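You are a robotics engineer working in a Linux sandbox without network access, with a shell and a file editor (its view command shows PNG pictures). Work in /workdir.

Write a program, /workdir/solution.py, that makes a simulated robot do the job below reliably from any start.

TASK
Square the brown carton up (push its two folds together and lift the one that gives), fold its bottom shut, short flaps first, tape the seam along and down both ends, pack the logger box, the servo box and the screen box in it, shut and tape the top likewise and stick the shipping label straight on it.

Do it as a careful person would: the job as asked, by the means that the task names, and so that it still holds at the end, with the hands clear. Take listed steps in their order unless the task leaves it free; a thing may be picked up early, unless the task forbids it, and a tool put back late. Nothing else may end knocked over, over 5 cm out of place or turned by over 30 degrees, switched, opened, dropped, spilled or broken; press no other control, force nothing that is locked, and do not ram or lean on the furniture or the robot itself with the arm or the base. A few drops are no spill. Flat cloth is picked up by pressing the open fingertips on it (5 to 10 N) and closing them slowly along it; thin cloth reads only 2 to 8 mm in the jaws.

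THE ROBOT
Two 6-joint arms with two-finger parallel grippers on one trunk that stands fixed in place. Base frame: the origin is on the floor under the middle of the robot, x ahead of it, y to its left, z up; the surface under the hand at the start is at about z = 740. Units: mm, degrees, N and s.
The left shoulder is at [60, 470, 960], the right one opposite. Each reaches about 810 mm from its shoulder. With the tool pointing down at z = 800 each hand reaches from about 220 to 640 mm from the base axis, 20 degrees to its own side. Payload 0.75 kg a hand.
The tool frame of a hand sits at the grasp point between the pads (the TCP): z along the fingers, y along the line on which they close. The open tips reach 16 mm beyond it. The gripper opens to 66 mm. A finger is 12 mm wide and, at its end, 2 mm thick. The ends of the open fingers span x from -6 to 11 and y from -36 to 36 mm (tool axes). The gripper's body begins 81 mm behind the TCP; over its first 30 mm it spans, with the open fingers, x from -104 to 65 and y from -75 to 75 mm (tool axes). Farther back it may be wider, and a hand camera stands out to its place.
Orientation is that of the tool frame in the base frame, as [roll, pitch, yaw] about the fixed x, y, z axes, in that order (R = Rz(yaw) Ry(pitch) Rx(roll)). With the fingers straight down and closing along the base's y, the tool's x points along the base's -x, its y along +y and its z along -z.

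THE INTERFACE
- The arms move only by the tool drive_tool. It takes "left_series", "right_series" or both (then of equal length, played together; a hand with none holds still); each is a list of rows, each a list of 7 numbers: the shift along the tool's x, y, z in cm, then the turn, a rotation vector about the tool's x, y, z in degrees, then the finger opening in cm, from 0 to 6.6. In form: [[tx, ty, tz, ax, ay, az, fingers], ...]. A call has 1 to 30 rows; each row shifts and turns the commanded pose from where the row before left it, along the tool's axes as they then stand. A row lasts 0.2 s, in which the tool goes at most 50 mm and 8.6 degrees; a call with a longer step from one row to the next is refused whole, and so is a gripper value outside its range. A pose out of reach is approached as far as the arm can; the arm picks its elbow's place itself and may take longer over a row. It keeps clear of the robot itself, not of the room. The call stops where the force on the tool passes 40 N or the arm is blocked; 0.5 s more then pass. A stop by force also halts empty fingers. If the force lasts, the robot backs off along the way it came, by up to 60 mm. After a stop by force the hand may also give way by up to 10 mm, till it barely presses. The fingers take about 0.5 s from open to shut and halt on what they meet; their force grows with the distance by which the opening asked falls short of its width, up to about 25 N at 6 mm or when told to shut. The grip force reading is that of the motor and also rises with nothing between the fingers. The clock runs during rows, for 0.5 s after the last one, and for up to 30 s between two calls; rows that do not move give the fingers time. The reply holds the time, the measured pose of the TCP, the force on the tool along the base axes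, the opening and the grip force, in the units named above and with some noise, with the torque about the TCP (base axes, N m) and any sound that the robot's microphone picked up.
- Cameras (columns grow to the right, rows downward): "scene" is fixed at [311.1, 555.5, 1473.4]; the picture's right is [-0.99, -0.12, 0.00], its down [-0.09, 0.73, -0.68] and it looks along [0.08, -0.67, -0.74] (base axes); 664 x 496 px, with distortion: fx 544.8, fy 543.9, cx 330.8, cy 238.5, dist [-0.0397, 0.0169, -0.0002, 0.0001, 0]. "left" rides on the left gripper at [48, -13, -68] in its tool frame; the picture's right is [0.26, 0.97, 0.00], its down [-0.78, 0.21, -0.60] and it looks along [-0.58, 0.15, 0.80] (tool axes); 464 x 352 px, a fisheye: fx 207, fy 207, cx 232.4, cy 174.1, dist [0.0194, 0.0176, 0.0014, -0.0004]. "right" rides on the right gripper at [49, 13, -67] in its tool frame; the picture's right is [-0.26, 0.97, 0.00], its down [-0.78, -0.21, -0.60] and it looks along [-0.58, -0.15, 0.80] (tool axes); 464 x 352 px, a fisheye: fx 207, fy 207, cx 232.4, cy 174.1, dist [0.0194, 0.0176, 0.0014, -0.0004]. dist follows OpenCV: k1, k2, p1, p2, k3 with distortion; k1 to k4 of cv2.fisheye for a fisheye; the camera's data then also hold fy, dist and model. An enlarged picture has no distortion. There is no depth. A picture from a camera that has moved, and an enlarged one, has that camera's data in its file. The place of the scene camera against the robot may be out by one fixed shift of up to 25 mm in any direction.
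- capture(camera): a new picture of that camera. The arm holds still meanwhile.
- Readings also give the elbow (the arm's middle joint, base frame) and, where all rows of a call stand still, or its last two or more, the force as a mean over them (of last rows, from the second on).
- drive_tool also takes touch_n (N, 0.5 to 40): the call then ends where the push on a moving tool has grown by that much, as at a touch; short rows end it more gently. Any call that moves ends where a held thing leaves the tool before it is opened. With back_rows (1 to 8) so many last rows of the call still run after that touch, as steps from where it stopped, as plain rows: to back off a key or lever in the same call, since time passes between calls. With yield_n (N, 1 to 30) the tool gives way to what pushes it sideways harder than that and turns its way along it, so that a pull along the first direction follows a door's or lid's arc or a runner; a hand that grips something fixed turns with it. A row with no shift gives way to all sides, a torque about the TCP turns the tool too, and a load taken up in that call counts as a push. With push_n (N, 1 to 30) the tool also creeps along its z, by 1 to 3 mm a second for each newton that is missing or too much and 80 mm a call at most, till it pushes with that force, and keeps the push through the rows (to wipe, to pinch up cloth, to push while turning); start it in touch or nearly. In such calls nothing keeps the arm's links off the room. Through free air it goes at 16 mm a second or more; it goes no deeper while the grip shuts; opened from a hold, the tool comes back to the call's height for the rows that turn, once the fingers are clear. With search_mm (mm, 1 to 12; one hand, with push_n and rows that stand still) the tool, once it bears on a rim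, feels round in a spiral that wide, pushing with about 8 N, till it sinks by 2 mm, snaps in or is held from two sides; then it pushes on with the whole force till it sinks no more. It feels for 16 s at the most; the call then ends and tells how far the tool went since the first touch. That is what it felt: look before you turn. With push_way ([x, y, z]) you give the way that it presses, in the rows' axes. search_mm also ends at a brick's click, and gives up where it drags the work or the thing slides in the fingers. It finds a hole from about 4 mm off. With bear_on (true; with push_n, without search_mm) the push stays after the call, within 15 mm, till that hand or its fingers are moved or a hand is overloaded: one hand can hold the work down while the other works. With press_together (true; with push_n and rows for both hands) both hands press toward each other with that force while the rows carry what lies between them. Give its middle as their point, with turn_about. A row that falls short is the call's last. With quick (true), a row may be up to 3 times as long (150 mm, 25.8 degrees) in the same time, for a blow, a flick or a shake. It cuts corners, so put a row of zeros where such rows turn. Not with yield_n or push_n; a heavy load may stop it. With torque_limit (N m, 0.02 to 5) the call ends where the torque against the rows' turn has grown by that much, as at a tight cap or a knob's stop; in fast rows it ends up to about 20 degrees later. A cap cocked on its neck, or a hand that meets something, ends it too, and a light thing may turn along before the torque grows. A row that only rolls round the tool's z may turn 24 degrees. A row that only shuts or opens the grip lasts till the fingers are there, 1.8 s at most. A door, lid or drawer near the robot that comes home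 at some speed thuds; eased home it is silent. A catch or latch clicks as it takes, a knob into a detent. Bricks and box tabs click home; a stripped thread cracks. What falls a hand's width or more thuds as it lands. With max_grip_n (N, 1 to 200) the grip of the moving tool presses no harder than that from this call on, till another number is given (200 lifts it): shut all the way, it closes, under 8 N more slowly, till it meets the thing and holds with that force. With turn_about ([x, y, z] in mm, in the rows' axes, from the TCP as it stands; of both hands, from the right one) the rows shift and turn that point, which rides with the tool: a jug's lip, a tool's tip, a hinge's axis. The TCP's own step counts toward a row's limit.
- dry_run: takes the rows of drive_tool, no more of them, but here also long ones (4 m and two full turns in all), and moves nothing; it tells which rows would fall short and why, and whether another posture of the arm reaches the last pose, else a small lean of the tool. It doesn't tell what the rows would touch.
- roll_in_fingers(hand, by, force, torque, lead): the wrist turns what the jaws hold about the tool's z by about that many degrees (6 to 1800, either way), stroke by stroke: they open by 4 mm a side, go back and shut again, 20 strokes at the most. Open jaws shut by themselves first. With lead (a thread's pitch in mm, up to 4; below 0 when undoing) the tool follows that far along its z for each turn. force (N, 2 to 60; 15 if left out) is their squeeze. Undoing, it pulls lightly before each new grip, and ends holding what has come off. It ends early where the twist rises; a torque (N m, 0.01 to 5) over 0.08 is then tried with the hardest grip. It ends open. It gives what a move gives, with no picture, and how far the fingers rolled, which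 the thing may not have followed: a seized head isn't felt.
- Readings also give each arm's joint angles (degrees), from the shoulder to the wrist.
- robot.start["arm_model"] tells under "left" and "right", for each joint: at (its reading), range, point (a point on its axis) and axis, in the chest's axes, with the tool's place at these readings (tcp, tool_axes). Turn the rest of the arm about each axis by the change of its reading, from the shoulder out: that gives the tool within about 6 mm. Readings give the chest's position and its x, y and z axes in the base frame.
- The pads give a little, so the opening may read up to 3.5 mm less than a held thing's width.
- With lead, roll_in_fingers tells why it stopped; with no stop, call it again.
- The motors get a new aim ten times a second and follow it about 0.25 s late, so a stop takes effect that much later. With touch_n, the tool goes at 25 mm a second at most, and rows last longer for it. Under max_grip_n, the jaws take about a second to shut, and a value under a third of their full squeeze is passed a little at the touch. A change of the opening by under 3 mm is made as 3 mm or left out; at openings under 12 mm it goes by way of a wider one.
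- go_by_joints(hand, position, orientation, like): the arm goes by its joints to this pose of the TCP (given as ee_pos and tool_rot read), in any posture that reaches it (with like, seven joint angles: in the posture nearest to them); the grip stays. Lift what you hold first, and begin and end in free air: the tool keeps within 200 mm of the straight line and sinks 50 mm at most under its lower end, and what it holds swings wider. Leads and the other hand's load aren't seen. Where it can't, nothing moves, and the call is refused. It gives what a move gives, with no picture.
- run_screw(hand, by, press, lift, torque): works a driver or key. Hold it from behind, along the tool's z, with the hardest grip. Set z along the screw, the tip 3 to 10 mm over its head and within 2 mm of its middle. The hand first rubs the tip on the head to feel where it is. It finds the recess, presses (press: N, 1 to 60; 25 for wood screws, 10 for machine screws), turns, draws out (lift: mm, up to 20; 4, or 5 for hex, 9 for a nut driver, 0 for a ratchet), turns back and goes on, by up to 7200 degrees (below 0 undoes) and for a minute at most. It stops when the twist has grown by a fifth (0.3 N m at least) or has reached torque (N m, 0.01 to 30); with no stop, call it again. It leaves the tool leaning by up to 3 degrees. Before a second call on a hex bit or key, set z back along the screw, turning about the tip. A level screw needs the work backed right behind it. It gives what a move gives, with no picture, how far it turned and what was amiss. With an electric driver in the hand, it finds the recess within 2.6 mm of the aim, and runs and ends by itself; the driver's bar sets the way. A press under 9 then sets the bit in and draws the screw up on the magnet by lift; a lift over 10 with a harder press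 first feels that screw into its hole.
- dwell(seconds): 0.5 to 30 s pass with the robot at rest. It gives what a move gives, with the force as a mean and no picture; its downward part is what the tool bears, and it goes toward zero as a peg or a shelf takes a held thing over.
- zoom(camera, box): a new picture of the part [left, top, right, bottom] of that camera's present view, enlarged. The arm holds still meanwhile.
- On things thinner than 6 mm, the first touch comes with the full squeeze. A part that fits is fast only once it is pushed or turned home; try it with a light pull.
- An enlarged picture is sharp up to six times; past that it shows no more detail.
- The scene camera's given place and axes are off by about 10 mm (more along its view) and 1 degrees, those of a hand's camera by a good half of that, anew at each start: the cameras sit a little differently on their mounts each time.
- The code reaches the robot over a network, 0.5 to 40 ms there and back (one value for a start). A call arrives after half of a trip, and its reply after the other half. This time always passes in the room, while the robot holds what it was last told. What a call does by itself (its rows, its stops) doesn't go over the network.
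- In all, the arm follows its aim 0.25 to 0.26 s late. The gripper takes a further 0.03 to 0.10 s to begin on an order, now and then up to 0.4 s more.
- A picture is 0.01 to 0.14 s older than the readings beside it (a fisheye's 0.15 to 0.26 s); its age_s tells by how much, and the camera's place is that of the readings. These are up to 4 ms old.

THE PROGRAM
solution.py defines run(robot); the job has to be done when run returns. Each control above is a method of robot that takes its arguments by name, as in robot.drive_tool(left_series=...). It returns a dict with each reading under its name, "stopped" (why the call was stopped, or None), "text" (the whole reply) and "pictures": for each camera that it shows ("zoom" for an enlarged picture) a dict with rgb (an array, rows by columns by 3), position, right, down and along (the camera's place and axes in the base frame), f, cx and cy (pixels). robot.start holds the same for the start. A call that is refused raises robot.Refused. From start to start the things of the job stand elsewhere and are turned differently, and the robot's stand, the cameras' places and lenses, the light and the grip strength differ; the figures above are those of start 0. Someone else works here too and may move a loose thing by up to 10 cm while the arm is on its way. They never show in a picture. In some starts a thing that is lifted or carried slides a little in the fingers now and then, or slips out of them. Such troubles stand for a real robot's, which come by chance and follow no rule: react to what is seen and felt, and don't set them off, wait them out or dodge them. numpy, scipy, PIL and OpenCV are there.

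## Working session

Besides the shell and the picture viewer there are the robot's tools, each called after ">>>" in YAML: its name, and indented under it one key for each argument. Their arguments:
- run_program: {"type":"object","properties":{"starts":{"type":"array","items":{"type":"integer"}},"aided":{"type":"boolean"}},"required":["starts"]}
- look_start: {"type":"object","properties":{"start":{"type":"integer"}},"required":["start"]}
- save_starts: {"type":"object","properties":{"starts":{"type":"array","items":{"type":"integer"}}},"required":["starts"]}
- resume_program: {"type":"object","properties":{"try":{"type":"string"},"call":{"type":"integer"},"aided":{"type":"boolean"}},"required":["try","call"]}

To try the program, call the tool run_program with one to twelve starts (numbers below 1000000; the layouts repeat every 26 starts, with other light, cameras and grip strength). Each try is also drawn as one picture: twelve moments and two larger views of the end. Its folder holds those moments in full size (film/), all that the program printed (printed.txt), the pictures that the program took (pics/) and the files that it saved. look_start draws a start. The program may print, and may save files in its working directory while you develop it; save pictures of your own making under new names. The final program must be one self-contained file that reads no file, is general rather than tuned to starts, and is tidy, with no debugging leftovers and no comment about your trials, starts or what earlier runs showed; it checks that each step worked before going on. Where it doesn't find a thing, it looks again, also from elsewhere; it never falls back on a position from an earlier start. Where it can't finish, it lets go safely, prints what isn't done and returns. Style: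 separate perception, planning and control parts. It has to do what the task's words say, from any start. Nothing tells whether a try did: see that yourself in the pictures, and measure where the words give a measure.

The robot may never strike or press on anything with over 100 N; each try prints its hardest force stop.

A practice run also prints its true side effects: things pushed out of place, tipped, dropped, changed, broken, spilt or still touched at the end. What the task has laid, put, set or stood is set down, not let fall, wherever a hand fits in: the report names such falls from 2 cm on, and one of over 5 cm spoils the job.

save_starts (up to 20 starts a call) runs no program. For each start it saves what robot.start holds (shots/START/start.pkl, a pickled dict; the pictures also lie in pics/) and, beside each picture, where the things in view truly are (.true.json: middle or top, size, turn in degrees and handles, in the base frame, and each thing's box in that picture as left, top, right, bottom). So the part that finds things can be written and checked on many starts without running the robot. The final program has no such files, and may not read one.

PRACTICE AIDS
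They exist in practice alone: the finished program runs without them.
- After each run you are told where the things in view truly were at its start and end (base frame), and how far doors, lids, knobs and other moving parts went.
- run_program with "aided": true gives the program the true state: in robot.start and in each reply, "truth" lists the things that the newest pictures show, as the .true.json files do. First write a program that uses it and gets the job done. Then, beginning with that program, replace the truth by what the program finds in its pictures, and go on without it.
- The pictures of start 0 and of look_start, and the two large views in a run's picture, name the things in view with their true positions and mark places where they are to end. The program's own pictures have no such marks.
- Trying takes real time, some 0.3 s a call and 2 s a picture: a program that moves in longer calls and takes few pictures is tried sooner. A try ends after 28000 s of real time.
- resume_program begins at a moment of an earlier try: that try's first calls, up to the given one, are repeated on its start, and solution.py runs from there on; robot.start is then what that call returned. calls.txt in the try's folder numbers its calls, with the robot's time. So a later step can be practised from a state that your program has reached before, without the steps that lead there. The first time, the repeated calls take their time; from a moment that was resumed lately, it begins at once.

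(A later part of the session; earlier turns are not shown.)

```bash
cd /workdir && cat dev/core.py dev/plan.py
```

```text
"""geometry, kinematics, low-level control"""
import numpy as np
from scipy.spatial.transform import Rotation

SIDES = ('left', 'right')
X, Y, Z = np.eye(3)
TABLE = 740.0
TIP = 16 * Z


def vec(*a):
    return np.array(a, float)


def unit(v):
    return np.asarray(v, float) / np.linalg.norm(v)


def norm(v):
    return float(np.linalg.norm(v))


def sind(a):
    return np.sin(np.radians(a))


def cosd(a):
    return np.cos(np.radians(a))


def atand(y, x):
    return np.degrees(np.arctan2(y, x))


def wrap(a, period=360):
    return (a + period / 2) % period - period / 2


def cross(a, b):
    return np.array([a[1] * b[2] - a[2] * b[1], a[2] * b[0] - a[0] * b[2], a[0] * b[1] - a[1] * b[0]])


def turn(v):
    """Rotation matrix of a rotation vector in degrees."""
    a = norm(v)
    if a < 1e-9:
        return np.eye(3)
    x, y, z = v / a
    k = np.array([[0, -z, y], [z, 0, -x], [-y, x, 0]])
    return np.eye(3) + sind(a) * k + (1 - cosd(a)) * k @ k


def rotvec(R):
    return Rotation.from_matrix(R).as_rotvec(degrees=True)


def axes(z, x=None, y=None):
    """Right-handed axes with this z, and x or y as near to the given one as can be."""
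    z = unit(z)
    y = unit(cross(z, x)) if y is None else unit(y - z * (y @ z))
    return np.c_[cross(y, z), y, z]


class Pose:
    def __init__(self, p=(0, 0, 0), R=np.eye(3)):
        self.p, self.R = np.array(p, float), R

    def __matmul__(self, other):
        return Pose(self.at(other.p), self.R @ other.R)

    def __add__(self, shift):
        return Pose(self.p + shift, self.R)

    def __sub__(self, shift):
        return Pose(self.p - shift, self.R)

    def inv(self):
        return Pose(-self.p @ self.R, self.R.T)

    def at(self, *point):
        return np.array(point if len(point) == 3 else point[0], float) @ self.R.T + self.p

    def local(self, point):
        return (point - self.p) @ self.R

    def nudged(self, d):
        return Pose(self.p + d[:3], turn(d[3:]) @ self.R)

    def minus(self, other):
        return np.r_[self.p - other.p, rotvec(self.R @ other.R.T)]

    def turned(self, v, about):
        R = turn(v)
        return Pose(about + R @ (self.p - about), R @ self.R)

    def toward(self, other, share):
        return self.nudged(other.minus(self) * share)


UPPER, FORE, HAND = np.hypot(300, 60), 300.0, 199.7
LIMITS = np.array([[-175, -104, 2, -175, -105, -175], [175, 70, 178, 175, 126, 175]], float)
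TOOL_AXES = np.array([[0, 0, 1], [0, 1, 0], [-1, 0, 0.]])
SIGN = {'left': 1, 'right': -1}


def shoulder(side):
    return vec(60, 470 * SIGN[side], 960)


def chain(side, q):
    """Tool pose, and a point and the direction of each joint's axis."""
    s, S = SIGN[side], shoulder(side)
    upper = turn(-s * q[0] * Z) @ turn(q[1] * Y)
    elbow = S + upper @ vec(60, 0, 300)
    fore = upper @ turn((q[2] - 90) * Y)
    wrist = elbow + fore[:, 0] * FORE
    hand = fore @ turn(-s * q[3] * X) @ turn(q[4] * Y)
    tool = Pose(wrist + hand[:, 0] * HAND, hand @ turn(-s * q[5] * X) @ TOOL_AXES)
    return (tool, np.array([S, S, elbow, wrist, wrist, wrist]),
            np.array([-s * Z, upper[:, 1], upper[:, 1], -s * fore[:, 0], hand[:, 1], -s * hand[:, 0]]))


def fk(side, q):
    return chain(side, q)[0]


def ik(side, pose, near=None, margin=0, by_bend=False):
    """Joint angles for a pose (the wrist's posture nearest to near), or None."""
    s = SIGN[side]
    w = pose.p - pose.R[:, 2] * HAND - shoulder(side)
    d = norm(w)
    if not 60 < d < UPPER + FORE - 1:
        return None
    azimuth, rise = atand(w[1], w[0]), atand(w[2], np.hypot(w[0], w[1]))
    upper = rise + np.degrees(np.arccos((UPPER ** 2 + d * d - FORE ** 2) / (2 * UPPER * d)))
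    fore = rise - np.degrees(np.arccos((FORE ** 2 + d * d - UPPER ** 2) / (2 * FORE * d)))
    q2 = atand(300, 60) - upper
    T = (turn(azimuth * Z) @ turn(-fore * Y)).T @ pose.R
    z, found = T[:, 2], []
    for flip in (1, -1):
        bend = flip * np.degrees(np.arccos(np.clip(z[0], -1, 1)))
        roll = atand(flip * z[1], -flip * z[2])
        rest = (turn(roll * X) @ turn(bend * Y)).T @ T
        found.append(vec(-s * azimuth, q2, 90 - fore - q2, -s * roll, bend, -s * atand(rest[2, 1], rest[1, 1])))
    q = found[0] if near is None else min(found, key=lambda q: np.abs(wrap(q - near))[[4] if by_bend else [3, 4, 5]].sum())
    if margin is None or (np.all(q > LIMITS[0] + margin) and np.all(q < LIMITS[1] - margin)):
        return q
    return None


def weight_torques(side, q, load=(0, Z)):
    tool, points, dirs = chain(side, q)
    S, elbow, wrist = points[1:4]
    parts = [(.8, (S + elbow) / 2, 1), (.8, elbow + (wrist - elbow) * .61, 2), (.85, tool.at(0, 0, -107), 5),
             (load[0], tool.at(load[1]), 5)]
    tau = np.zeros(6)
    for mass, centre, last in parts:
        arm = (centre - points) / 1000
        tau[:last + 1] += (9.81 * mass * (dirs[:, 1] * arm[:, 0] - dirs[:, 0] * arm[:, 1]))[:last + 1]
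    return tau


def filled(poses):
    """The path through these poses in short steps."""
    path = poses[:1]
    for a, b in zip(poses, poses[1:]):
        d = b.minus(a)
        n = int(max(norm(d[:3]) / 50, norm(d[3:]) / 12)) + 1
        path += [a.nudged(d * k / n) for k in range(1, n + 1)]
    return path


def posture(side, poses, now=None, bends=(90, -90)):
    """(room to the joints' ends and to a straight wrist, joint angles along it) for the wrist posture that suits a path best."""
    found, poses = [], filled(poses)
    for near in [vec(0, 0, 0, 0, bend, 0) for bend in bends] if now is None else [now]:
        room, path = 60, []
        for pose in poses:
            q = ik(side, pose, path[-1] if path else near, None, by_bend=not path and now is None)
            if q is None:
                room = -360
                break
            step = np.abs(q - path[-1]).max() if path else 0
            trunk = min(norm(pose.at(20, y, -127) - vec(58, 488 * SIGN[side], 914)) for y in (43, -43)) - 194
            path.append(q)
            bend = max(0, q[4] * np.sign(path[0][4]))
            room = min(room, *(q - LIMITS[0]), *((LIMITS[1] - q) * (1, 3, 1, 1, 1, 1)), 2 * (q[2] - 20), 70 - step, trunk, 4 + bend * 1.2)
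        found.append((room - .02 * np.abs([q[3:] for q in path] or 0).mean(), path))
    return max(found, key=lambda f: f[0])


SAG, GIVE = vec(0, .137, .125, .68, .32, 5.5), vec(.73, .17, .15, .62, .31, 5.5)
DRAG, DRAG_LOAD = vec(.13, .2, .5, .2, .3, .2), vec(0, .09, 0, 0, 0, 0)


class Failed(Exception):
    pass


class Arm:
    """What is known of one arm. Poses are true ones: the readings corrected by the errors of its joints and of its base."""

    def __init__(self, side, reading):
        self.side = side
        self.errors = np.zeros(11)
        self.load = (0, Z)
        self.grip = 66.0
        self.read(reading)
        self.settle()

    def read(self, r):
        s = self.side
        self.reading = Pose(r[s + '_ee_pos'], Rotation.from_euler('xyz', r[s + '_tool_rot'], degrees=True).as_matrix())
        joints = np.delete(np.array(r[s + '_joint angles'], float), 2)
        q = ik(s, self.reading, joints, None)
        self.q = joints if q is None or np.abs(q - joints).max() > 3 else q
        self.force = np.array(r[s + '_contact_force'], float)
        self.moment = np.array(r[s + '_moment'], float)
        self.gap, self.squeeze = r[s + '_finger_gap'], r[s + '_grasp_force']

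    @property
    def offset(self):
        return self.errors[:6]

    @property
    def base(self):
        return Pose().turned(vec(*self.errors[9:], 0), shoulder(self.side)) + self.errors[6:9]

    @property
    def pose(self):
        return self.base @ fk(self.side, self.q + self.offset)

    @property
    def error(self):
        return self.pose.minus(self.goal)

    def settle(self):
        """After a stop the robot's command is where the arm stands."""
        self.goal, self.aim, self.lead, self.sent, self.strain = self.pose, self.q, np.zeros(6), self.reading, np.zeros(9)
        self.ease()

    def ease(self):
        """Have the next move drop the correction and the push."""
        self.fix, self.push = np.zeros(6), (np.zeros(3), TIP)

    def command(self, goal, strain, near, lead):
        """Joint target, friction lead and the pose to command so that the tool truly comes to goal; strain is a correction and a force."""
        q = ik(self.side, self.base.inv() @ goal.nudged(strain[:6]), near, None)
        if q is None or np.abs(q - near).max() > (100 if abs(q[4]) > 15 else 200) or np.any((q - self.offset - LIMITS[0]) * (LIMITS[1] - q + self.offset) < 0):
            raise Failed(f'the {self.side} hand cannot reach {goal.p.round()}')
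        q = q - self.offset
        tau = weight_torques(self.side, q, self.load)
        drag = DRAG + DRAG_LOAD * np.abs(tau)
        lead = np.zeros(6) if lead is None else np.clip(lead + 8 * (q - near), -drag, drag)
        tool, points, dirs = chain(self.side, q)
        press = np.cross(dirs, tool.at(self.push[1]) - points) @ strain[6:] / 1000
        return q, lead, fk(self.side, q - SAG * tau + GIVE * press + lead)


class Control:
    def __init__(self, robot):
        self.robot = robot
        self.arms = {s: Arm(s, robot.start) for s in SIDES}
        self.reply = robot.start

    def __getitem__(self, side):
        return self.arms[side]

    def call(self, name, **args):
        try:
            reply = getattr(self.robot, name)(**args)
        except self.robot.Refused as refusal:
            raise Failed(f'the robot refuses a move: {refusal}')
        if 'left_ee_pos' in reply:
            self.reply = reply
            for arm in self.arms.values():
                arm.read(reply)
        return reply

    def jump(self, side, goal, near=None):
        """Go by the joints through free air; along the same curve by rows, if the robot will not."""
        arm = self[side]
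        arm.ease()
        arm.strain = np.zeros(9)
        q = ik(side, goal, near)
        if q is None:
            raise Failed(f'the {side} hand cannot reach {goal.p.round()}')
        way = np.linspace(arm.q + arm.offset, q, int(np.abs(q - arm.q).max() / 6) + 2)[1:]
        q, _, sent = arm.command(goal, arm.strain, q, None)
        try:
            reply = self.call('go_by_joints', hand=side, position=sent.p.tolist(), like=np.insert(q, 2, 0).tolist(),
                              orientation=Rotation.from_matrix(sent.R).as_euler('xyz', degrees=True).tolist())
        except Failed:
            return self.move({side: [fk(side, q) for q in way]})
        arm.goal, arm.aim, arm.sent, arm.lead = goal, q, sent, np.zeros(6)
        for s in SIDES:
            if reply['stopped'] and (s == side or f'({s} hand)' in reply['stopped']):
                self[s].settle()
        return not reply['stopped']

    def move(self, paths, speed=150, spin=30, grip={}, push={}, wait=0, relax=True, **options):
        """Move the hands together through their lists of poses; False if the robot stopped on the way.

        push gives a hand's force (one, or one for each pose) and the point of the tool at which it acts."""
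        paths = {s: p if isinstance(p, list) else [p] for s, p in paths.items()}
        count = max(map(len, paths.values()))
        goals = {s: [(self[s].goal, self[s].strain)] for s in paths}
        for i in range(count):
            ends = {s: (p[min(i, len(p) - 1)] or goals[s][-1][0], np.r_[self[s].fix, np.broadcast_to(push.get(s, self[s].push)[0], (count, 3))[i]])
                    for s, p in paths.items()}
            steps = [ends[s][0].minus(goals[s][-1][0]) + (ends[s][1] - goals[s][-1][1])[:6] for s in paths]
            n = int(np.ceil(max(max(norm(d[:3]) / speed, norm(d[3:]) / spin, .01) for d in steps) * 5 - 1e-6))
            for s in paths:
                (pose, before), (end, after) = goals[s][-1], ends[s]
                goals[s] += [(pose.toward(end, k / n), before + (after - before) * k / n) for k in range(1, n + 1)]
        plan = {}
        for s in paths:
            arm = self[s]
            arm.grip, arm.strain = grip.get(s, arm.grip), goals[s][-1][1]
            arm.push = (arm.strain[6:], push.get(s, arm.push)[1])
            plan[s] = [(arm.goal, arm.aim, arm.lead, arm.sent)]
            for goal, strain in goals[s][1:] + goals[s][-1:] * (wait + relax):
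                plan[s].append((goal, *arm.command(goal, strain, *plan[s][-1][1:3])))
            if relax:
                plan[s].append((goal, *arm.command(goal, strain, plan[s][-1][1], None)))
        return self.play(plan, options)

    def play(self, plan, options, tries=3):
        """Send each hand's list of (goal, joints, lead, command), which begins with its present state."""
        lists = list(plan.values())
        for i in reversed(range(1, len(lists[0]))):
            steps = [rows[i][3].minus(rows[i - 1][3]) for rows in lists]
            n = int(max(max(norm(d[:3]) / 45, norm(d[3:]) / 8) for d in steps)) + 1
            for rows in lists:
                rows[i:i] = [(*rows[i][:3], rows[i - 1][3].toward(rows[i][3], k / n)) for k in range(1, n)]
        for first in range(0, len(lists[0]) - 1, 30):
            part = {s: rows[first:first + 31] for s, rows in plan.items()}
            series = {s + '_series': [[*(a[3].local(b[3].p) / 10).tolist(), *rotvec(a[3].R.T @ b[3].R).tolist(), self[s].grip / 10]
                                      for a, b in zip(rows, rows[1:])] for s, rows in part.items()}
            reply = self.call('drive_tool', **series, **options)
            short = [s for s in part if f'{s} hand out of reach' in reply['text']]
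            stopped = reply['stopped'] or (short and 'out of reach')
            reached = len(part[s := next(iter(part))]) - 1
            if stopped:
                reached = min(range(reached + 1), key=lambda k: sum(norm(rows[k][3].minus(self[s].reading)) for s, rows in part.items()))
            for s, rows in part.items():
                arm = self[s]
                arm.goal, arm.aim, arm.lead, arm.sent = rows[reached]
                if reply['stopped'] and (f'({s} hand)' in stopped or len(part) == 1):
                    arm.settle()
                elif s in short:
                    arm.goal, arm.aim, arm.sent = arm.pose, arm.q, arm.sent.nudged(arm.error)
            if stopped and 'left the tool' in stopped and tries:
                rest = {s: [(self[s].goal, self[s].aim, self[s].lead, self[s].sent)] + rows[first + reached:] for s, rows in plan.items()}
                return self.play(rest, options, tries - 1)
            if stopped:
                return False
        return True

    def trim(self, *sides, tol=1.2, free=(), tries=3):
        """Correct what is left between the hands and their goals, but for the free directions."""
        for _ in range(tries):
            off = []
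            for s in sides:
                e = self[s].error
                for d in free:
                    e[:3] -= d * (e[:3] @ d)
                if norm(e[:3]) > tol or norm(e[3:]) > max(1, tol / 2):
                    self[s].fix = np.clip(self[s].fix - .8 * np.clip(e, -10, 10), -25, 25)
                    off.append(s)
            if not off or not self.move({s: None for s in off}):
                break

    def follow(self, paths, gain=.7, most=30, **options):
        """Go through the poses one by one against a load, making up for what the arms give way."""
        for poses in zip(*paths.values()):
            if not self.move(dict(zip(paths, poses)), relax=False, **options):
                return False
            for s in paths:
                self[s].fix[:3] = np.clip(self[s].fix[:3] - gain * self[s].error[:3], -most, most)
        return True
from core import *

HAND_BALLS = np.array([(0, 30, 0, 18), (0, -30, 0, 18), (0, 0, 0, 18), (0, 32, -45, 32), (0, -32, -45, 32), (0, 55, -90, 28), (0, -55, -90, 28),
                       (0, 0, -90, 35), (-88, 0, -122, 40), (-45, 0, -125, 30), (45, 0, -88, 32), (0, 0, -150, 42), (0, 0, -200, 45)], float)


FINGER = np.array([(x, y, z) for xs, ys, z in (((-4, 9), (0, 2), 16), ((-10, 14), (1, 8), 1), ((-15, 18), (1, 14), -14), ((-21, 23), (2, 20), -29),
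                                               ((-28, 28), (4, 28), -52)) for x in xs for y in ys], float)
BODY = np.array([(x, y, z) for xs, ys, zs in (((-8, 8), range(-75, 76, 25), (-71,)), ((-22, 22), range(-75, 76, 25), (-83, -106)),
                                              ((42, 65), (-24, 0, 24), (-76, -100)), ((-104, -80, -55), (-25, 0, 25), (-92,)),
                                              ((-116, -72), (-25, 0, 25), (-125, -146)), ((-35, 30), (-28, 28), (-150, -200)))
                 for x in xs for y in ys for z in zs], float)


def hand_points(pose, gap):
    """Points on the outline of a hand, as balls without a radius."""
    one = FINGER + Y * gap / 2
    points = pose.at(np.vstack([one, one * vec(1, -1, 1), BODY]))
    return np.c_[points, np.zeros(len(points))]


def balls(side, q, held=()):
    """Balls (x, y, z, radius) that cover the hand, what it holds and the arm."""
    tool, points, _ = chain(side, q)
    S, elbow, wrist = points[1:4]
    hand = np.vstack([HAND_BALLS, *held])
    arm = [(*(wrist + (elbow - wrist) * t), 42) for t in (.2, .4, .6, .8, 1)] + [(*(elbow + (S - elbow) * t), 48) for t in (.2, .4)]
    return np.vstack([np.c_[tool.at(hand[:, :3]), hand[:, 3]], arm])


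def depth(points, block):
    """Distance of points from a block (pose, half size); below zero inside it."""
    d = np.abs(block[0].local(points)) - block[1]
    return np.linalg.norm(np.maximum(d, 0), axis=1) + np.minimum(d.max(1), 0)


def clearance(mine, blocks, other=None):
    gaps = [(depth(mine[:, :3], b) - mine[:, 3]).min() for b in blocks]
    if other is not None:
        gaps.append((np.linalg.norm(mine[:, None, :3] - other[:, :3], axis=2) - mine[:, 3:] - other[:, 3]).min())
    return min(gaps)


def route(side, start, end, blocks, other, held=(), margin=30):
    """Joint angles to pass through from start to end, clear of the blocks and of the other arm's balls."""
    room = lambda q: clearance(balls(side, q, held), blocks, other)
    weights = vec(3, 2.5, 2, 1, 1, .6)
    far = lambda a, b: norm((a - b) * weights)
    usable = lambda q: room(q) > margin and ik(side, fk(side, q), q) is not None and norm(ik(side, fk(side, q), q) - q) < 1
    tight = [(q, room(q) - 2) for q in (start, end)]

    def free(a, b):
        shares = np.linspace(0, 1, int(far(a, b) / 12) + 3)[1:-1]
        for t in sorted(shares, key=lambda t: abs(t - .5) % .25):
            q = a + (b - a) * t
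            if room(q) < min(margin, *(least + far(q, at) / 3 for at, least in tight)):
                return False
        return True

    if free(start, end):
        return [end]
    rng, found = np.random.default_rng(0), []
    for n in range(1500):
        shares = np.sort(rng.uniform(-.1, 1.1, 1 + (n > 300)))
        vias = [np.clip(start + (end - start) * t + rng.normal(size=6) * min(45, 15 + n / 10), LIMITS[0] + 8, LIMITS[1] - 8) for t in shares]
        path = [start, *vias, end]
        length = sum(far(a, b) for a, b in zip(path, path[1:]))
        if all(length < f[0] for f in found) and all(map(usable, vias)) and all(free(a, b) for a, b in zip(path, path[1:])):
            found.append((length, path[1:]))
        if found and n > 120:
            return found[-1][1]
    raise Failed(f'there is no free way for the {side} arm')


def hops(side, start, end):
    """A straight way of the joints, split till the tool keeps near a straight line in each part."""
    a, b = fk(side, start).p, fk(side, end).p
    between = [(fk(side, start + (end - start) * t).p, a + (b - a) * t) for t in (.25, .5, .75)]
    if all(norm(p - line) < 110 and p[2] > min(a[2], b[2]) - 25 for p, line in between) and np.abs(end - start).max() < 150:
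        return [end]
    middle = (start + end) / 2
    return hops(side, start, middle) + hops(side, middle, end)


ROOM = [(Pose((500, 0, TABLE - 100)), vec(1000, 1500, 100)), (Pose((-140, 0, 733)), vec(300, 700, 100)),
        (Pose((1040, 0, 900)), vec(300, 1500, 250))]
```

```bash
cd /workdir && cat dev/ways.py dev/har.py
```

```text
from see import *
from itertools import islice, product
from functools import cache

DOWN = axes(-Z, y=Y)
NATURAL = vec(0, 0, 0, 0, 90, 0)
OTHER = {'left': 'right', 'right': 'left'}
SURVEY = {'left': [(19, 30, 86, 48, 50, 141), (17, 38, 80, -123, -70, 12), (41, 7, 131, 92, 13, -102), (75, 21, 101, -36, 40, -80),
                   (82, 35, 69, -32, 68, 104), (46, 47, 61, 53, 77, 50)],
          'right': [(-3, 27, 91, 16, 100, -99), (-2, -40, 156, 60, 52, -28), (52, 13, 119, 126, -49, 88), (69, -16, 144, -56, 40, -30),
                    (77, 32, 84, -30, 89, 89), (29, 28, 72, 40, 92, 105)]}
PATCHES = {'left': [(560, 20, -35), (460, 190, -30), (360, 480, 0)], 'right': [(570, -170, 30), (480, -330, 10), (440, -500, 0)]}
FLAT = Pose((324, 80, TABLE), turn(-90 * Z))
WORK = [(Pose((335, 40, TABLE)), vec(150, 320, 100)), (Pose((330, -275, TABLE)), vec(45, 55, 100))]


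def finger(point, R, y=0, back=0):
    """Tool pose with these axes that puts the point of a finger, y from the middle and back from its end, at point."""
    return Pose(point - R @ vec(0, y, 16 - back), R)


def lookout(side, target, bearing, distance, dip, slew):
    """Tool pose from which the hand's camera sees the target beside the fingers."""
    R = turn(Z * (bearing + slew)) @ turn(Y * (dip - 76)) @ DOWN
    return Pose(target - distance * turn(Z * bearing) @ vec(cosd(dip), 0, -sind(dip)) - R @ vec(48, -13 * SIGN[side], -68), R)


def bearing(side, point):
    d = point - shoulder(side)
    return atand(d[1], d[0])


def path_room(side, poses, blocks, gap, held=np.zeros((0, 3))):
    """Least distance of the hand, of the points that it holds and of the arm from the blocks along a path."""
    least = np.inf
    for pose in filled(poses):
        q = ik(side, pose, None, None)
        if q is None:
            return -np.inf
        points = np.vstack([hand_points(pose, gap), np.c_[pose.at(held), np.zeros(len(held))], balls(side, q)[len(HAND_BALLS) - 1:]])
        least = min(least, clearance(points, blocks))
    return least


def corners(half):
    return np.array(list(product((-1, -.5, 0, .5, 1), (-1, 0, 1), (-1, 1)))) * half


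def pad(*ys):
    """Points on the inner faces of fingers at these y."""
    return np.array([(2.5 + x * (1 + back / 14), y, 16 - back) for back in range(0, 48, 3) for x in np.linspace(-6.5, 6.5, 5) for y in ys])


def box_grasp(size, tilt, depth=16, ahead=0):
    return finger(vec(ahead + depth * sind(tilt) / 2, 0, size[2] / 2 - depth), axes(X * sind(tilt) - Z * cosd(tilt), y=Y))


class Transfer:
    """One hand's way of taking a box by a grasp (in its frame) and setting it down elsewhere.

    It rises and descends in a straight line, and swings by the joints in between with the box's foot at height."""

    def __init__(self, side, size, grasp, start, end, height, descent=35):
        self.side, self.size, self.grasp, self.end = side, size, grasp, end
        take, put = start @ grasp, end @ grasp
        lift = lambda box: box @ grasp + Z * (height + size[2] / 2 - box.p[2])
        out = (take.p - shoulder(side)) * vec(1, 1, 0)
        self.rise = [take - take.R[:, 2] * 45 + Z * 15, take, take + Z * 35]
        self.descent = [put + Z * descent if descent else lift(end), put]
        self.room, joints = posture(side, self.rise)
        self.swing = joints[-1:]
        high = [lift(start) - unit(out) * np.clip(norm(out) - 500, 0, (height - TABLE - 45) / 2), lift(end)]
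        for path in [[pose] for pose in high if pose.p[2] > take.p[2] + 50] + [self.descent]:
            if self.room > 0:
                room, joints = posture(side, path, self.swing[-1])
                self.room, self.swing = min(self.room, room + 10 * (len(path) == 1)), self.swing + joints[:1]

    def clear(self, blocks, receiver=()):
        """Whether nothing is touched on the way; only the last descent may come near the receiver."""
        side, held, everything = self.side, self.grasp.local(corners(self.size / 2)), [*ROOM, *blocks, *receiver]
        legs = list(zip(self.swing, self.swing[1:]))
        return (self.room > 12 and all(len(hops(side, *leg)) == 1 for leg in legs) and path_room(side, self.rise[:2], everything, 66) > 3
                and path_room(side, [fk(side, q) for leg in legs for q in np.linspace(*leg, 6)], everything, 55, held) > 8
                and path_room(side, self.descent, [*ROOM, *blocks], 66) > 3)


PACKING = {'logger box': (5, -31, 0, 13, 20), 'servo box': (24, 31, 0, 12, 5), 'screen box': (10, -31, 41, 18, 15)}


def desk(z):
    return Pose((325, 0, z))


def facing(side, box):
    """The box's pose with its x axis pointing away from the arm."""
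    return box if box.R[:, 0] @ (box.p - shoulder(side)) > 0 else box @ Pose(R=turn(180 * Z))


def plan_packing(name, box, top, blocks):
    """The best way for a box from its place into the carton whose opening is top, or None."""
    size, (x, y, z, tilt, ahead) = BOXES[name][0], PACKING[name]
    end = top @ Pose((x, y, z + size[2] / 2 - 86))
    ways = [Transfer(s, size, box_grasp(size, tilt, 12, ahead), facing(s, box), end, top.p[2] + FLAP + 17, None) for s in SIDES]
    ways = [w for w in ways if w.clear(blocks, [(top - Z * 9, vec(79, 114, 84))])]
    return max(ways, key=lambda w: w.room, default=None)


def box_grasps(size, box, blocks):
    """(awkwardness, hand, the box's pose once the jaws have drawn it straight, grasp) of various ways to take a box, best first."""
    found = {}
    for side, tilt, yaw, lean, inset in product(SIDES, range(-10, 51, 10), (0, -9, 9, -17, 17), (0, -8, 8, -14, 14), (size[0] / 2, size[0] / 2 - 10, 20)):
        grasp = box_grasp(size, tilt, 15, inset - size[0] / 2)
        skew = Pose().turned(Z * yaw, grasp.p) @ Pose().turned(X * lean, grasp.p)
        start = facing(side, box) @ skew
        if norm((box.p - shoulder(side))[:2]) < 750 and (room := posture(side, [start @ grasp])[0]) > 16:
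            play, shift = max((depth((skew @ (grasp + Y * k)).at(pad(33, -33)), (Pose(), size / 2)).min(), k) for k in range(-6, 7, 2))
            start = start @ Pose(Y * shift)
            if play > 3.5 and (free := path_room(side, [start @ grasp], [*ROOM, *blocks], 66)) > 3:
                awkward = abs(tilt) + 2 * abs(yaw) + 2.5 * abs(lean) + (size[0] / 2 - inset) * .7 + 1.5 * max(0, 45 - room) + 5 * max(0, 9 - free)
                found.setdefault((side, tilt), []).append((awkward, side, start, grasp))
    best = lambda grasps: sorted(grasps, key=lambda g: g[0])
    return best(g for alike in found.values() for g in best(alike)[:3])


def plan_staging(name, box, blocks, carton, reserved, bare):
    """A way for a box to a bare spot outside the reserved blocks from which it can be packed, or None."""
    size = BOXES[name][0]

    @cache
    def spots(side):
        found = []
        for x, y in product(range(280, 620, 30), range(-380, 600, 30)):
            reach = norm(vec(x, y) - shoulder(side)[:2])
            spot = stand((x, y, bearing(side, vec(x, y, 0))), TABLE + size[2] / 2)
            points = footprint(name, spot)
            if 250 < reach < 610 and clearance(points, reserved) > 5 and clearance(points, [*blocks, *carton]) > 28 and bare(points):
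                found.append((norm(spot.p - box.p) + 5 * max(0, reach - 490) - 2 * min(50, clearance(points, [*blocks, *reserved])), spot))
        return list(islice((spot for _, spot in sorted(found, key=lambda f: f[0]) if plan_packing(name, spot, desk(833), blocks)), 6))

    ways = (Transfer(side, size, grasp, start, spot, TABLE + height) for _, side, start, grasp in box_grasps(size, box, [*blocks, *carton])[:24]
            for spot in spots(side) for height in (35, 65, 110, 200))
    return next((w for w in ways if w.clear([*blocks, *carton])), None)


def footprint(name, box):
    return np.c_[box.at(corners(BOXES[name][0] / 2)), np.zeros(30)]


def remoteness(box):
    """How far an arm has to stretch to take a box lengthwise."""
    return min(norm((box.at(end * 140, 0, 0) - shoulder(side))[:2]) for side in SIDES for end in (1, -1))


def pushed(size, box, ends, normal, step, friction=.5):
    """Poses of a box while an upright face between two ends is moved against it step by step."""
    half, way, along = size / 2 * vec(1, 1, 9), [], ends[1] - ends[0]
    for _ in range(45):
        ends = ends + step
        touches = [(d, p, normal) for p in box.at(corners(half)[[0, 4, 24, 28]]) if 0 < (p - ends[0]) @ along < along @ along
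                   and 0 < (d := (ends[0] - p) @ normal) < 5]
        for p in ends:
            inside = half - np.abs(box.local(p))
            touches.append((inside.min(), p, -np.sign(box.local(p))[inside.argmin()] * box.R[:, inside.argmin()]))
        overlap, point, into = max(touches, key=lambda t: t[0])
        if overlap > 0:
            lever, gyration = cross(Z, point - box.p), .08 * size[:2] @ size[:2]
            mobility = np.eye(3) + np.outer(lever, lever) / gyration
            force = np.linalg.solve(mobility, step)
            force = into + cross(Z, into) * np.clip(force @ cross(Z, into) / max(force @ into, .001), -friction, friction)
            force *= overlap / max(into @ mobility @ force, .3)
            box = box.nudged(np.r_[force, Z * np.degrees(lever @ force / gyration)])
        way.append(box)
    return way


def plan_push(name, box, blocks, bare):
    """(hand, its path, the box's last pose) for one open finger to sweep a far box round by a corner, or None."""
    size, found = BOXES[name][0], []
    side = min(SIDES, key=lambda s: norm(box.p - shoulder(s)))
    for corner, way, off, tilt, swing in product(corners(size / 2)[[1, 5, 25, 29]], (1, -1), range(-30, 31, 15), (38, 50), (0, 20)):
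        ahead, left, _ = (heading := turn(Z * (bearing(side, box.p) + off))).T
        touch = finger(box.at(corner) - Z * 11 + ahead * 9, heading @ turn(X * 16 * way) @ axes(X * sind(tilt) - Z * cosd(tilt), y=Y), -33 * way)
        starts = (touch - left * way * back for back in range(6, 40, 3))
        start = next((s for s in starts if depth(s.at(pad(33, -33)), (box, size / 2)).min() > 5), None)
        step = 2 * (left * way * cosd(swing) - ahead * sind(swing))
        path = lambda k: [start + Z * 45, start, start + step * k]
        free = lambda k: posture(side, path(k))[0] > 12 and path_room(side, path(k), [*ROOM, *blocks], 66) > 4
        if start and free(15):
            low = sorted((p for p in start.at(pad(-33 * way)) if p[2] < TABLE + size[2]), key=lambda p: p @ ahead)
            poses = pushed(size, box, np.array([low[0], low[-1]]), left * way, step)
            found += [(remoteness(poses[k - 1]) + k / 5, side, path(k), poses[k - 1]) for k in (15, 25, 35, 45)
                      if clearance(p := footprint(name, poses[k - 1]), blocks) > 8 and bare(p) and free(k)]
    found = [f[1:] for f in sorted(found, key=lambda f: f[0]) if f[0] < remoteness(box)][:10]
    return next((f for f in found if box_grasps(size, f[2], blocks)), found[0] if found else None)


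def slide_way(start, end):
    """Poses of the flat carton on its way: it turns late, clear of what stood beside it."""
    return [start, Pose((start.p + end.p) / 2, start.toward(end, .3).R), end]


def fold_tips(side, out=0, z=0, v=0, tilt=47):
    """A shut hand at the left or right fold of the flat carton, out from it and z above the table."""
    s = SIGN[side]
    return finger(vec(75 - s * (186 + out), v, z), axes(s * X * sind(tilt) - Z * cosd(tilt), x=-Y))


def plan_slide(start, blocks):
    """How roomy it is to clamp the flat carton between its folds, and each hand's pose on it."""
    found = []
    for v in (0, -30, 30):
        grips, worst, way = {}, 25, slide_way(start, FLAT)
        tips = {'left': [fold_tips('left', 0, 2, v)],
                'right': [finger(vec(264 + 2 * roll, v, 5), axes(-X * sind(20) - Z * cosd(20), x=roll * X)) for roll in (1, -1)]}
        options = {s: [tip.turned(Z * yaw, tip.at(TIP)) + X * SIGN[s] * -abs(yaw) / 30 for yaw in (0, 15, -15, 30, -30) for tip in tips[s]] for s in SIDES}
        for side in SIDES:
            def merit(grip):
                near = start @ (grip - X * SIGN[side] * 8)
                return min(posture(side, [near + Z * 50] + [p @ grip for p in way])[0], 25, 1.5 * path_room(side, [near, start @ grip], blocks, 0))
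            grips[side] = max(options[side], key=merit)
            worst = min(worst, merit(grips[side]))
        found.append((worst - abs(v) / 10, grips))
    return max(found, key=lambda f: f[0])


HALF_WIDTH, LABEL_X = 76.75, 33
PINCH = [(135, 56, 56, 32, 38, 66), (116, 56, 55, 30, 38, 66), (106, 57, 54, 28, 38, 66), (95, 58, 49, 26, 38, 66),
         (85, 60, 44, 24, 38, 66), (77, 61, 35, 22, 38, 66), (70, 62, 27, 20, 38, 66), (66, 62, 18, 20, 38, 66),
         (63, 62, 8, 20, 38, 66), (60, 63, -3, 20, 38, 66), (58, 67, -4, 20, 40, 60), (57, 71, -4, 20, 41, 50),
         (56, 73, -4, 20, 42, 40), (55, 73, -4, 20, 43, 29), (54, 73, -4, 20, 44, 19), (52, 73, -4, 20, 46, 9)]


TURNING = (345, 30, -92)


def bench(z):
    """Where the opening has to be for the tape gun to reach along the seam and down both ends."""
    return stand((350, -55, -102) if z > 870 else (385, -35, -104), z)


def flap_point(side, angle, r=FLAP, a=0, off=0):
    """Point on the outer face of the near (-1) or far (1) long flap, r from its crease and a along the seam."""
    return vec(side * (HALF_WIDTH - r * sind(angle) + (1.75 + off) * cosd(angle)), a, r * cosd(angle) + (1.75 + off) * sind(angle))


def across(slope):
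    """Axes of the left hand when it points over the near long wall, sloping down."""
    return axes(X * cosd(slope) - Z * sind(slope), x=Y)


def iron(point, back=0, slope=24.7):
    """The open left hand with the outer face of its lower finger lying level on point."""
    return finger(point, across(slope), -35 - .4 * back, back)


RAIL = vec(0, -75, -71)


def weight(x, a, z=0):
    """The open left hand across the shut flaps: the end of its rail bears on the near one at x, its lower finger keeps the far one down."""
    return Pose(vec(x, a, z + BOARD / 2) - across(23) @ RAIL, across(23))


def pinch(side, near, a, b, z, lean, roll, gap):
    """A hand at its end of the opening: the inner finger on the short flap, the outer one beyond the near flap, whose angle is near."""
    out, up = SIGN[side] * Y, Z * cosd(roll) + X * sind(roll)
    R = axes(-up * cosd(lean) - out * sind(lean), x=-out)
    return finger(vec(np.clip(z, 0, 60) * sind(near) - b, SIGN[side] * a, z) - (gap / 2 + 2) * cross(Y, up), R)


def plan_carry(start, end, lift):
    """Poses of the right hand that carry the open carton by its far flap, and that grasp."""
    def way(grasp):
        return [start @ grasp + Z * 70, start @ grasp] + [start.toward(end, k / 4) @ grasp + Z * lift for k in range(5)] + [end @ grasp]
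    grasps = [finger(vec(HALF_WIDTH, 0, 42), axes(Y * sind(lean) - Z * cosd(lean), y=s * X)) for s in (1, -1) for lean in (0, 15, 30)]
    grasp = max(grasps, key=lambda g: min(25, posture('right', way(g))[0]) - g.R[2, 2])
    return way(grasp), grasp


def gun_grasp(tilt, skew=0):
    """The right hand on the tape gun's handle, with its camera toward the roll."""
    return Pose((-42, -17, -4), turn((X + Z) * skew) @ axes(X * sind(tilt) - Z * cosd(tilt), y=-Y))


def plan_gun(gun, blocks):
    """(tilt, skew) of the best grasp; once lifted, the gun swings in the fingers till its handle lies between their roots."""
    def merit(way):
        path = [gun @ gun_grasp(*way) + Z * z for z in (200, 0)]
        return min(14, posture('right', path, bends=[90])[0], 1.5 * path_room('right', path, blocks, 44)) + way[0] / 8 - abs(way[1]) / 3
    return max(product((43, 34, 24, 14), (0, 4, -4, 8, -8)), key=merit)


def rolling(a, z, pitch):
    """Pose of the gun over the opening, with its roller a along the seam and at height z."""
    x, y = Y * cosd(pitch) - Z * sind(pitch), Y * sind(pitch) + Z * cosd(pitch)
    R = np.c_[x, y, cross(x, y)]
    return Pose(vec(0, a, z) - R @ ROLLER, R)


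def label_grasp(skew, pitch=0, back=0, z=0):
    """The right hand, turned by skew, at the place where the label is pinched."""
    return Pose(R=turn(Z * skew)) @ finger(vec(-back, 0, z), axes(X * cosd(pitch) - Z * sind(pitch), x=Y))


def plan_label(end, blocks):
    """The turn of the hand with which it comes to the label's end clear of the blocks."""
    def merit(skew):
        path = [end @ label_grasp(skew, 13, *step) for step in ((30, 60), (30, 0), (0, 0), (40, 110))]
        return min(20, posture('right', path)[0], path_room('right', path, blocks, 24)) - abs(skew) / 6
    return max((0, 10, 20, 30, -10, -20), key=merit)


def laying(a, z, pitch):
    """Pose over the opening of the place where the label is pinched; the label lies along the seam, on the far flap."""
    return Pose((LABEL_X, a, z + BOARD / 2), turn(90 * Z) @ turn(Y * pitch))


def dabbing(x, a, z=0):
    """The shut left hand over the opening, with its fingertips on a point of the label."""
    return finger(vec(LABEL_X + x, a, z + 2.5), axes(X * cosd(40) - Z * sind(40), x=-Y), 2)
"""development harness: logs, truth, resume"""
import pickle, glob, os, time, traceback, sys
from job2 import *
np.set_printoptions(precision=1, suppress=True, linewidth=220)
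def f0(a): return '['+' '.join(f'{x:.0f}' for x in a)+']'
def f1(a): return '['+' '.join(f'{x:.1f}' for x in a)+']'
TN={'label':'shipping label','tape gun':'red tape gun'}
WALLS=('front','right','back','left')
class Dev(Job):
    def __init__(s,robot):
        s.n=0; s.truth={}; s.fresh=set(); s.at=0; s.f=open('log.txt','a',buffering=1); s.t0=time.time()
        if robot.start.get('clock',1)>1:
            s.robot,s.reply=robot,robot.start; best=1e9
            st=os.getcwd().split('_start')[-1].split('_')[0]
            for f in sorted(glob.glob(f'/workdir/runs/*_start{st}/key_*.pkl'),key=os.path.getmtime)[-150:]:
                k=pickle.load(open(f,'rb')); d=abs(k[0]-s.reply['clock'])*.02+np.abs(k[1]-s.key()).sum()*.1
                if d<=best: best,g=d,f
            s.__dict__.update(pickle.load(open(g.replace('key_','state_'),'rb')))
            for a in s.arms.values(): a.read(robot.start)
            s.log('resumed',g,round(best,2))
        else: super().__init__(robot)
        s.upd(robot.start)
    def key(s): return np.r_[s.reply['left_ee_pos'],s.reply['right_ee_pos']]
    def save(s,tag):
        s.log('SAVED',tag,'call',s.n)
        pickle.dump((s.reply['clock'],s.key()),open(f'key_{tag}.pkl','wb'))
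        pickle.dump({k:v for k,v in s.__dict__.items() if k not in('robot','reply','f','t0')},open(f'state_{tag}.pkl','wb'))
    def log(s,*a): print(f"[{s.n} {s.reply['clock']:.0f}s]",*[f1(x) if isinstance(x,np.ndarray) and x.ndim==1 else f'{x:.2f}' if isinstance(x,float) else x for x in a],file=s.f)
    def upd(s,r):
        if r.get('truth'): s.fresh={t['name'] for t in r['truth']}
        for t in r.get('truth',[]) or []: s.truth[t['name']]=t
    def call(s,name,**k):
        try: r=super().call(name,**k)
        except Failed as e: s.log('REFUSED',name,str(e)[24:150]); raise
        s.n+=1; s.upd(r)
        if r.get('stopped'): s.log('STOP',r['stopped'][:110])
        for l in r['text'].split('\n'):
            if any(w in l for w in('sound','heard','microph','short','out of reach')): s.log('>>',l[:160])
        return r
    def look(s,side):
        v=super().look(side); v.n=s.n
        with open('views.pkl','ab') as f: pickle.dump(dict(n=s.n,side=side,raw=cv2.imencode('.png',v.raw)[1],q=v.q,gap=v.gap,other=v.other,truth={n:s.truth[n] for n in s.fresh},
              things={n:(t.shape,t.state.copy(),t.spread.copy(),t.level,t.turns) for n,t in s.scene.things.items()}),f)
        return v
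    def keep(s,tag,x): pickle.dump(s.eyes,open('eyes.pkl','wb')); s.log(*[f'{h} {f1(s[h].errors)} {f1(s.eyes[h].shift)}' for h in SIDES])
    def show(s,tag='',*hs): s.log(tag,*[f'| {h[0].upper()} {f0(s[h].pose.p)} e{f0(s[h].error)} F{f0(s[h].force)} g{s[h].gap:.0f}' for h in hs or SIDES])
    def now(s,n): return s.truth.get('brown carton '+n,{}).get('now',np.nan)
    def true_carton(s):
        T={n:s.truth[n] for n in s.fresh}
        nm=[('brown carton' if (w,p)==('front','wall') else f'brown carton {w} {p}') for w in WALLS for p in('wall','bottom flap','top flap')]
        th=[T[n]['now'] if 'back' not in n else 180-T[n]['now'] for n in nm[3::3] if n in T]
        if not th or sum(n in T for n in nm)<4: return None,'?'
        fl=[T.get(n,{}).get('now',0) for n in nm[1::3]+nm[2::3]]
        S=carton_slabs(th[0],fl); A=np.array([x[0].p for x,n in zip(S,nm) if n in T]); B=np.array([T[n]['centre'] for n in nm if n in T])
        R=Rotation.align_vectors(B-B.mean(0),A-A.mean(0))[0].as_matrix(); P=Pose(B.mean(0)-R@A.mean(0),R)
        g=lambda L:' '.join(f"{T[n]['now']:.0f}" if n in T else '-' for n in L)
        fw=P.at(-75*cosd(th[0]),0,-75*sind(th[0]))
        return P,f"c{f1(P.p)} fw{f0(fw)} u{atand(R[1,0],R[0,0]):.1f}/{R[2,0]:.2f} vz{R[2,1]:.2f} th{th[0]:.1f} bot {g(nm[1::3])} top {g(nm[2::3])}"
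    def flaps(s):
        if s.truth:
            if not any('carton' in n for n in s.fresh): s.call('capture',camera='scene')
            s.log('   true',s.true_carton()[1])
    def compare(s,name):
        t=s.scene[name]; k=s.truth.get(TN.get(name,name)); tr=''
        if name=='carton': tr=s.true_carton()[1] if s.truth else ''
        elif k:
            yaw=k['yaw']+(90 if name=='label' or (name in BOXES and k['size'][1]>k['size'][0]) else 0)
            tr=f"err {f1(np.r_[t.state[:2]-k['centre'][:2],wrap(t.state[2]-yaw,360 if name=='tape gun' else 180)])} z{k['centre'][2]:.0f} t{k.get('tilt')}"+('' if TN.get(name,name) in s.fresh else ' (old)')
        s.log('  see',name,t.state,f'share {t.share:.2f}',tr)
    def in_hand(s,name,side):
        k=s.truth.get(TN.get(name,name))
        if k: s.log('  in hand',name,s[side].pose.local(vec(*k['centre'])),'tilt',k.get('tilt'),'gap',s[side].gap,'' if TN.get(name,name) in s.fresh else '(old)')
    def peek(s):
        if not s.truth: return
        v=s.look('right'); v.free=v.field; t=Thing(partial(held_gun_shape,v.tool,s.gun),np.zeros(6),(6,2,6,3,10,8)); fit([v],[t],(40,30,20,12,8,5,3,2),slop=SLOP/100)
        s.call('capture',camera='scene')
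        J=Pose().nudged(t.state)@s.gun; G=s.opening().inv()@s['right'].pose@J; h=J.R[:,0]
        s.log(f"   gun d{f0(t.state)} pv{atand(h[2],h[0]):.0f} roller{f0(G.at(ROLLER))} ph{atand(-G.R[2,0],G.R[1,0]):.0f} axis{f0(np.degrees(G.R[1:,2]))}",s.true_carton()[1])
    def zoom(s):
        if not s.truth: return
        p=s.call('capture',camera='scene')['pictures']['scene']
        q=np.c_[p['right'],p['down'],p['along']].T@(s.opening().p-p['position']); u,v=q[:2]/q[2]*p['f']+(p['cx'],p['cy'])
        try: s.call('zoom',camera='scene',box=[max(0,int(u-110)),max(0,int(v-85)),min(660,int(u+110)),min(490,int(v+80))])
        except Failed: pass
    def label_truth(s,top):
        if s.truth:
            s.call('capture',camera='scene'); t=s.truth['shipping label']; P=s.true_carton()[0]
            s.log('label',P.local(vec(*t['centre'])),'yaw',wrap(t['yaw']-atand(P.R[1,0],P.R[0,0]),90),t['tilt'],t['foot_top_z'])
    def go(s,last=99):
        steps=s.steps(); ok='ok'
        try:
            while s.at<min(last,len(steps)):
                s.log('=====',steps[s.at][0]); e=s.attempt(steps[s.at][1])
                if e: raise e
                s.at+=1; s.save(s.at)
        except Failed as e: ok=f'FAILED {steps[s.at][0]}: {e}'; s.log(ok)
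        except Exception: ok='CRASH '+traceback.format_exc()[-300:]; s.log(traceback.format_exc())
        print(ok,'retries',open('log.txt').read().count('RETRY'),f"| {s.n} calls {s.reply['clock']:.0f}s sim {time.time()-s.t0:.0f}s real")
```

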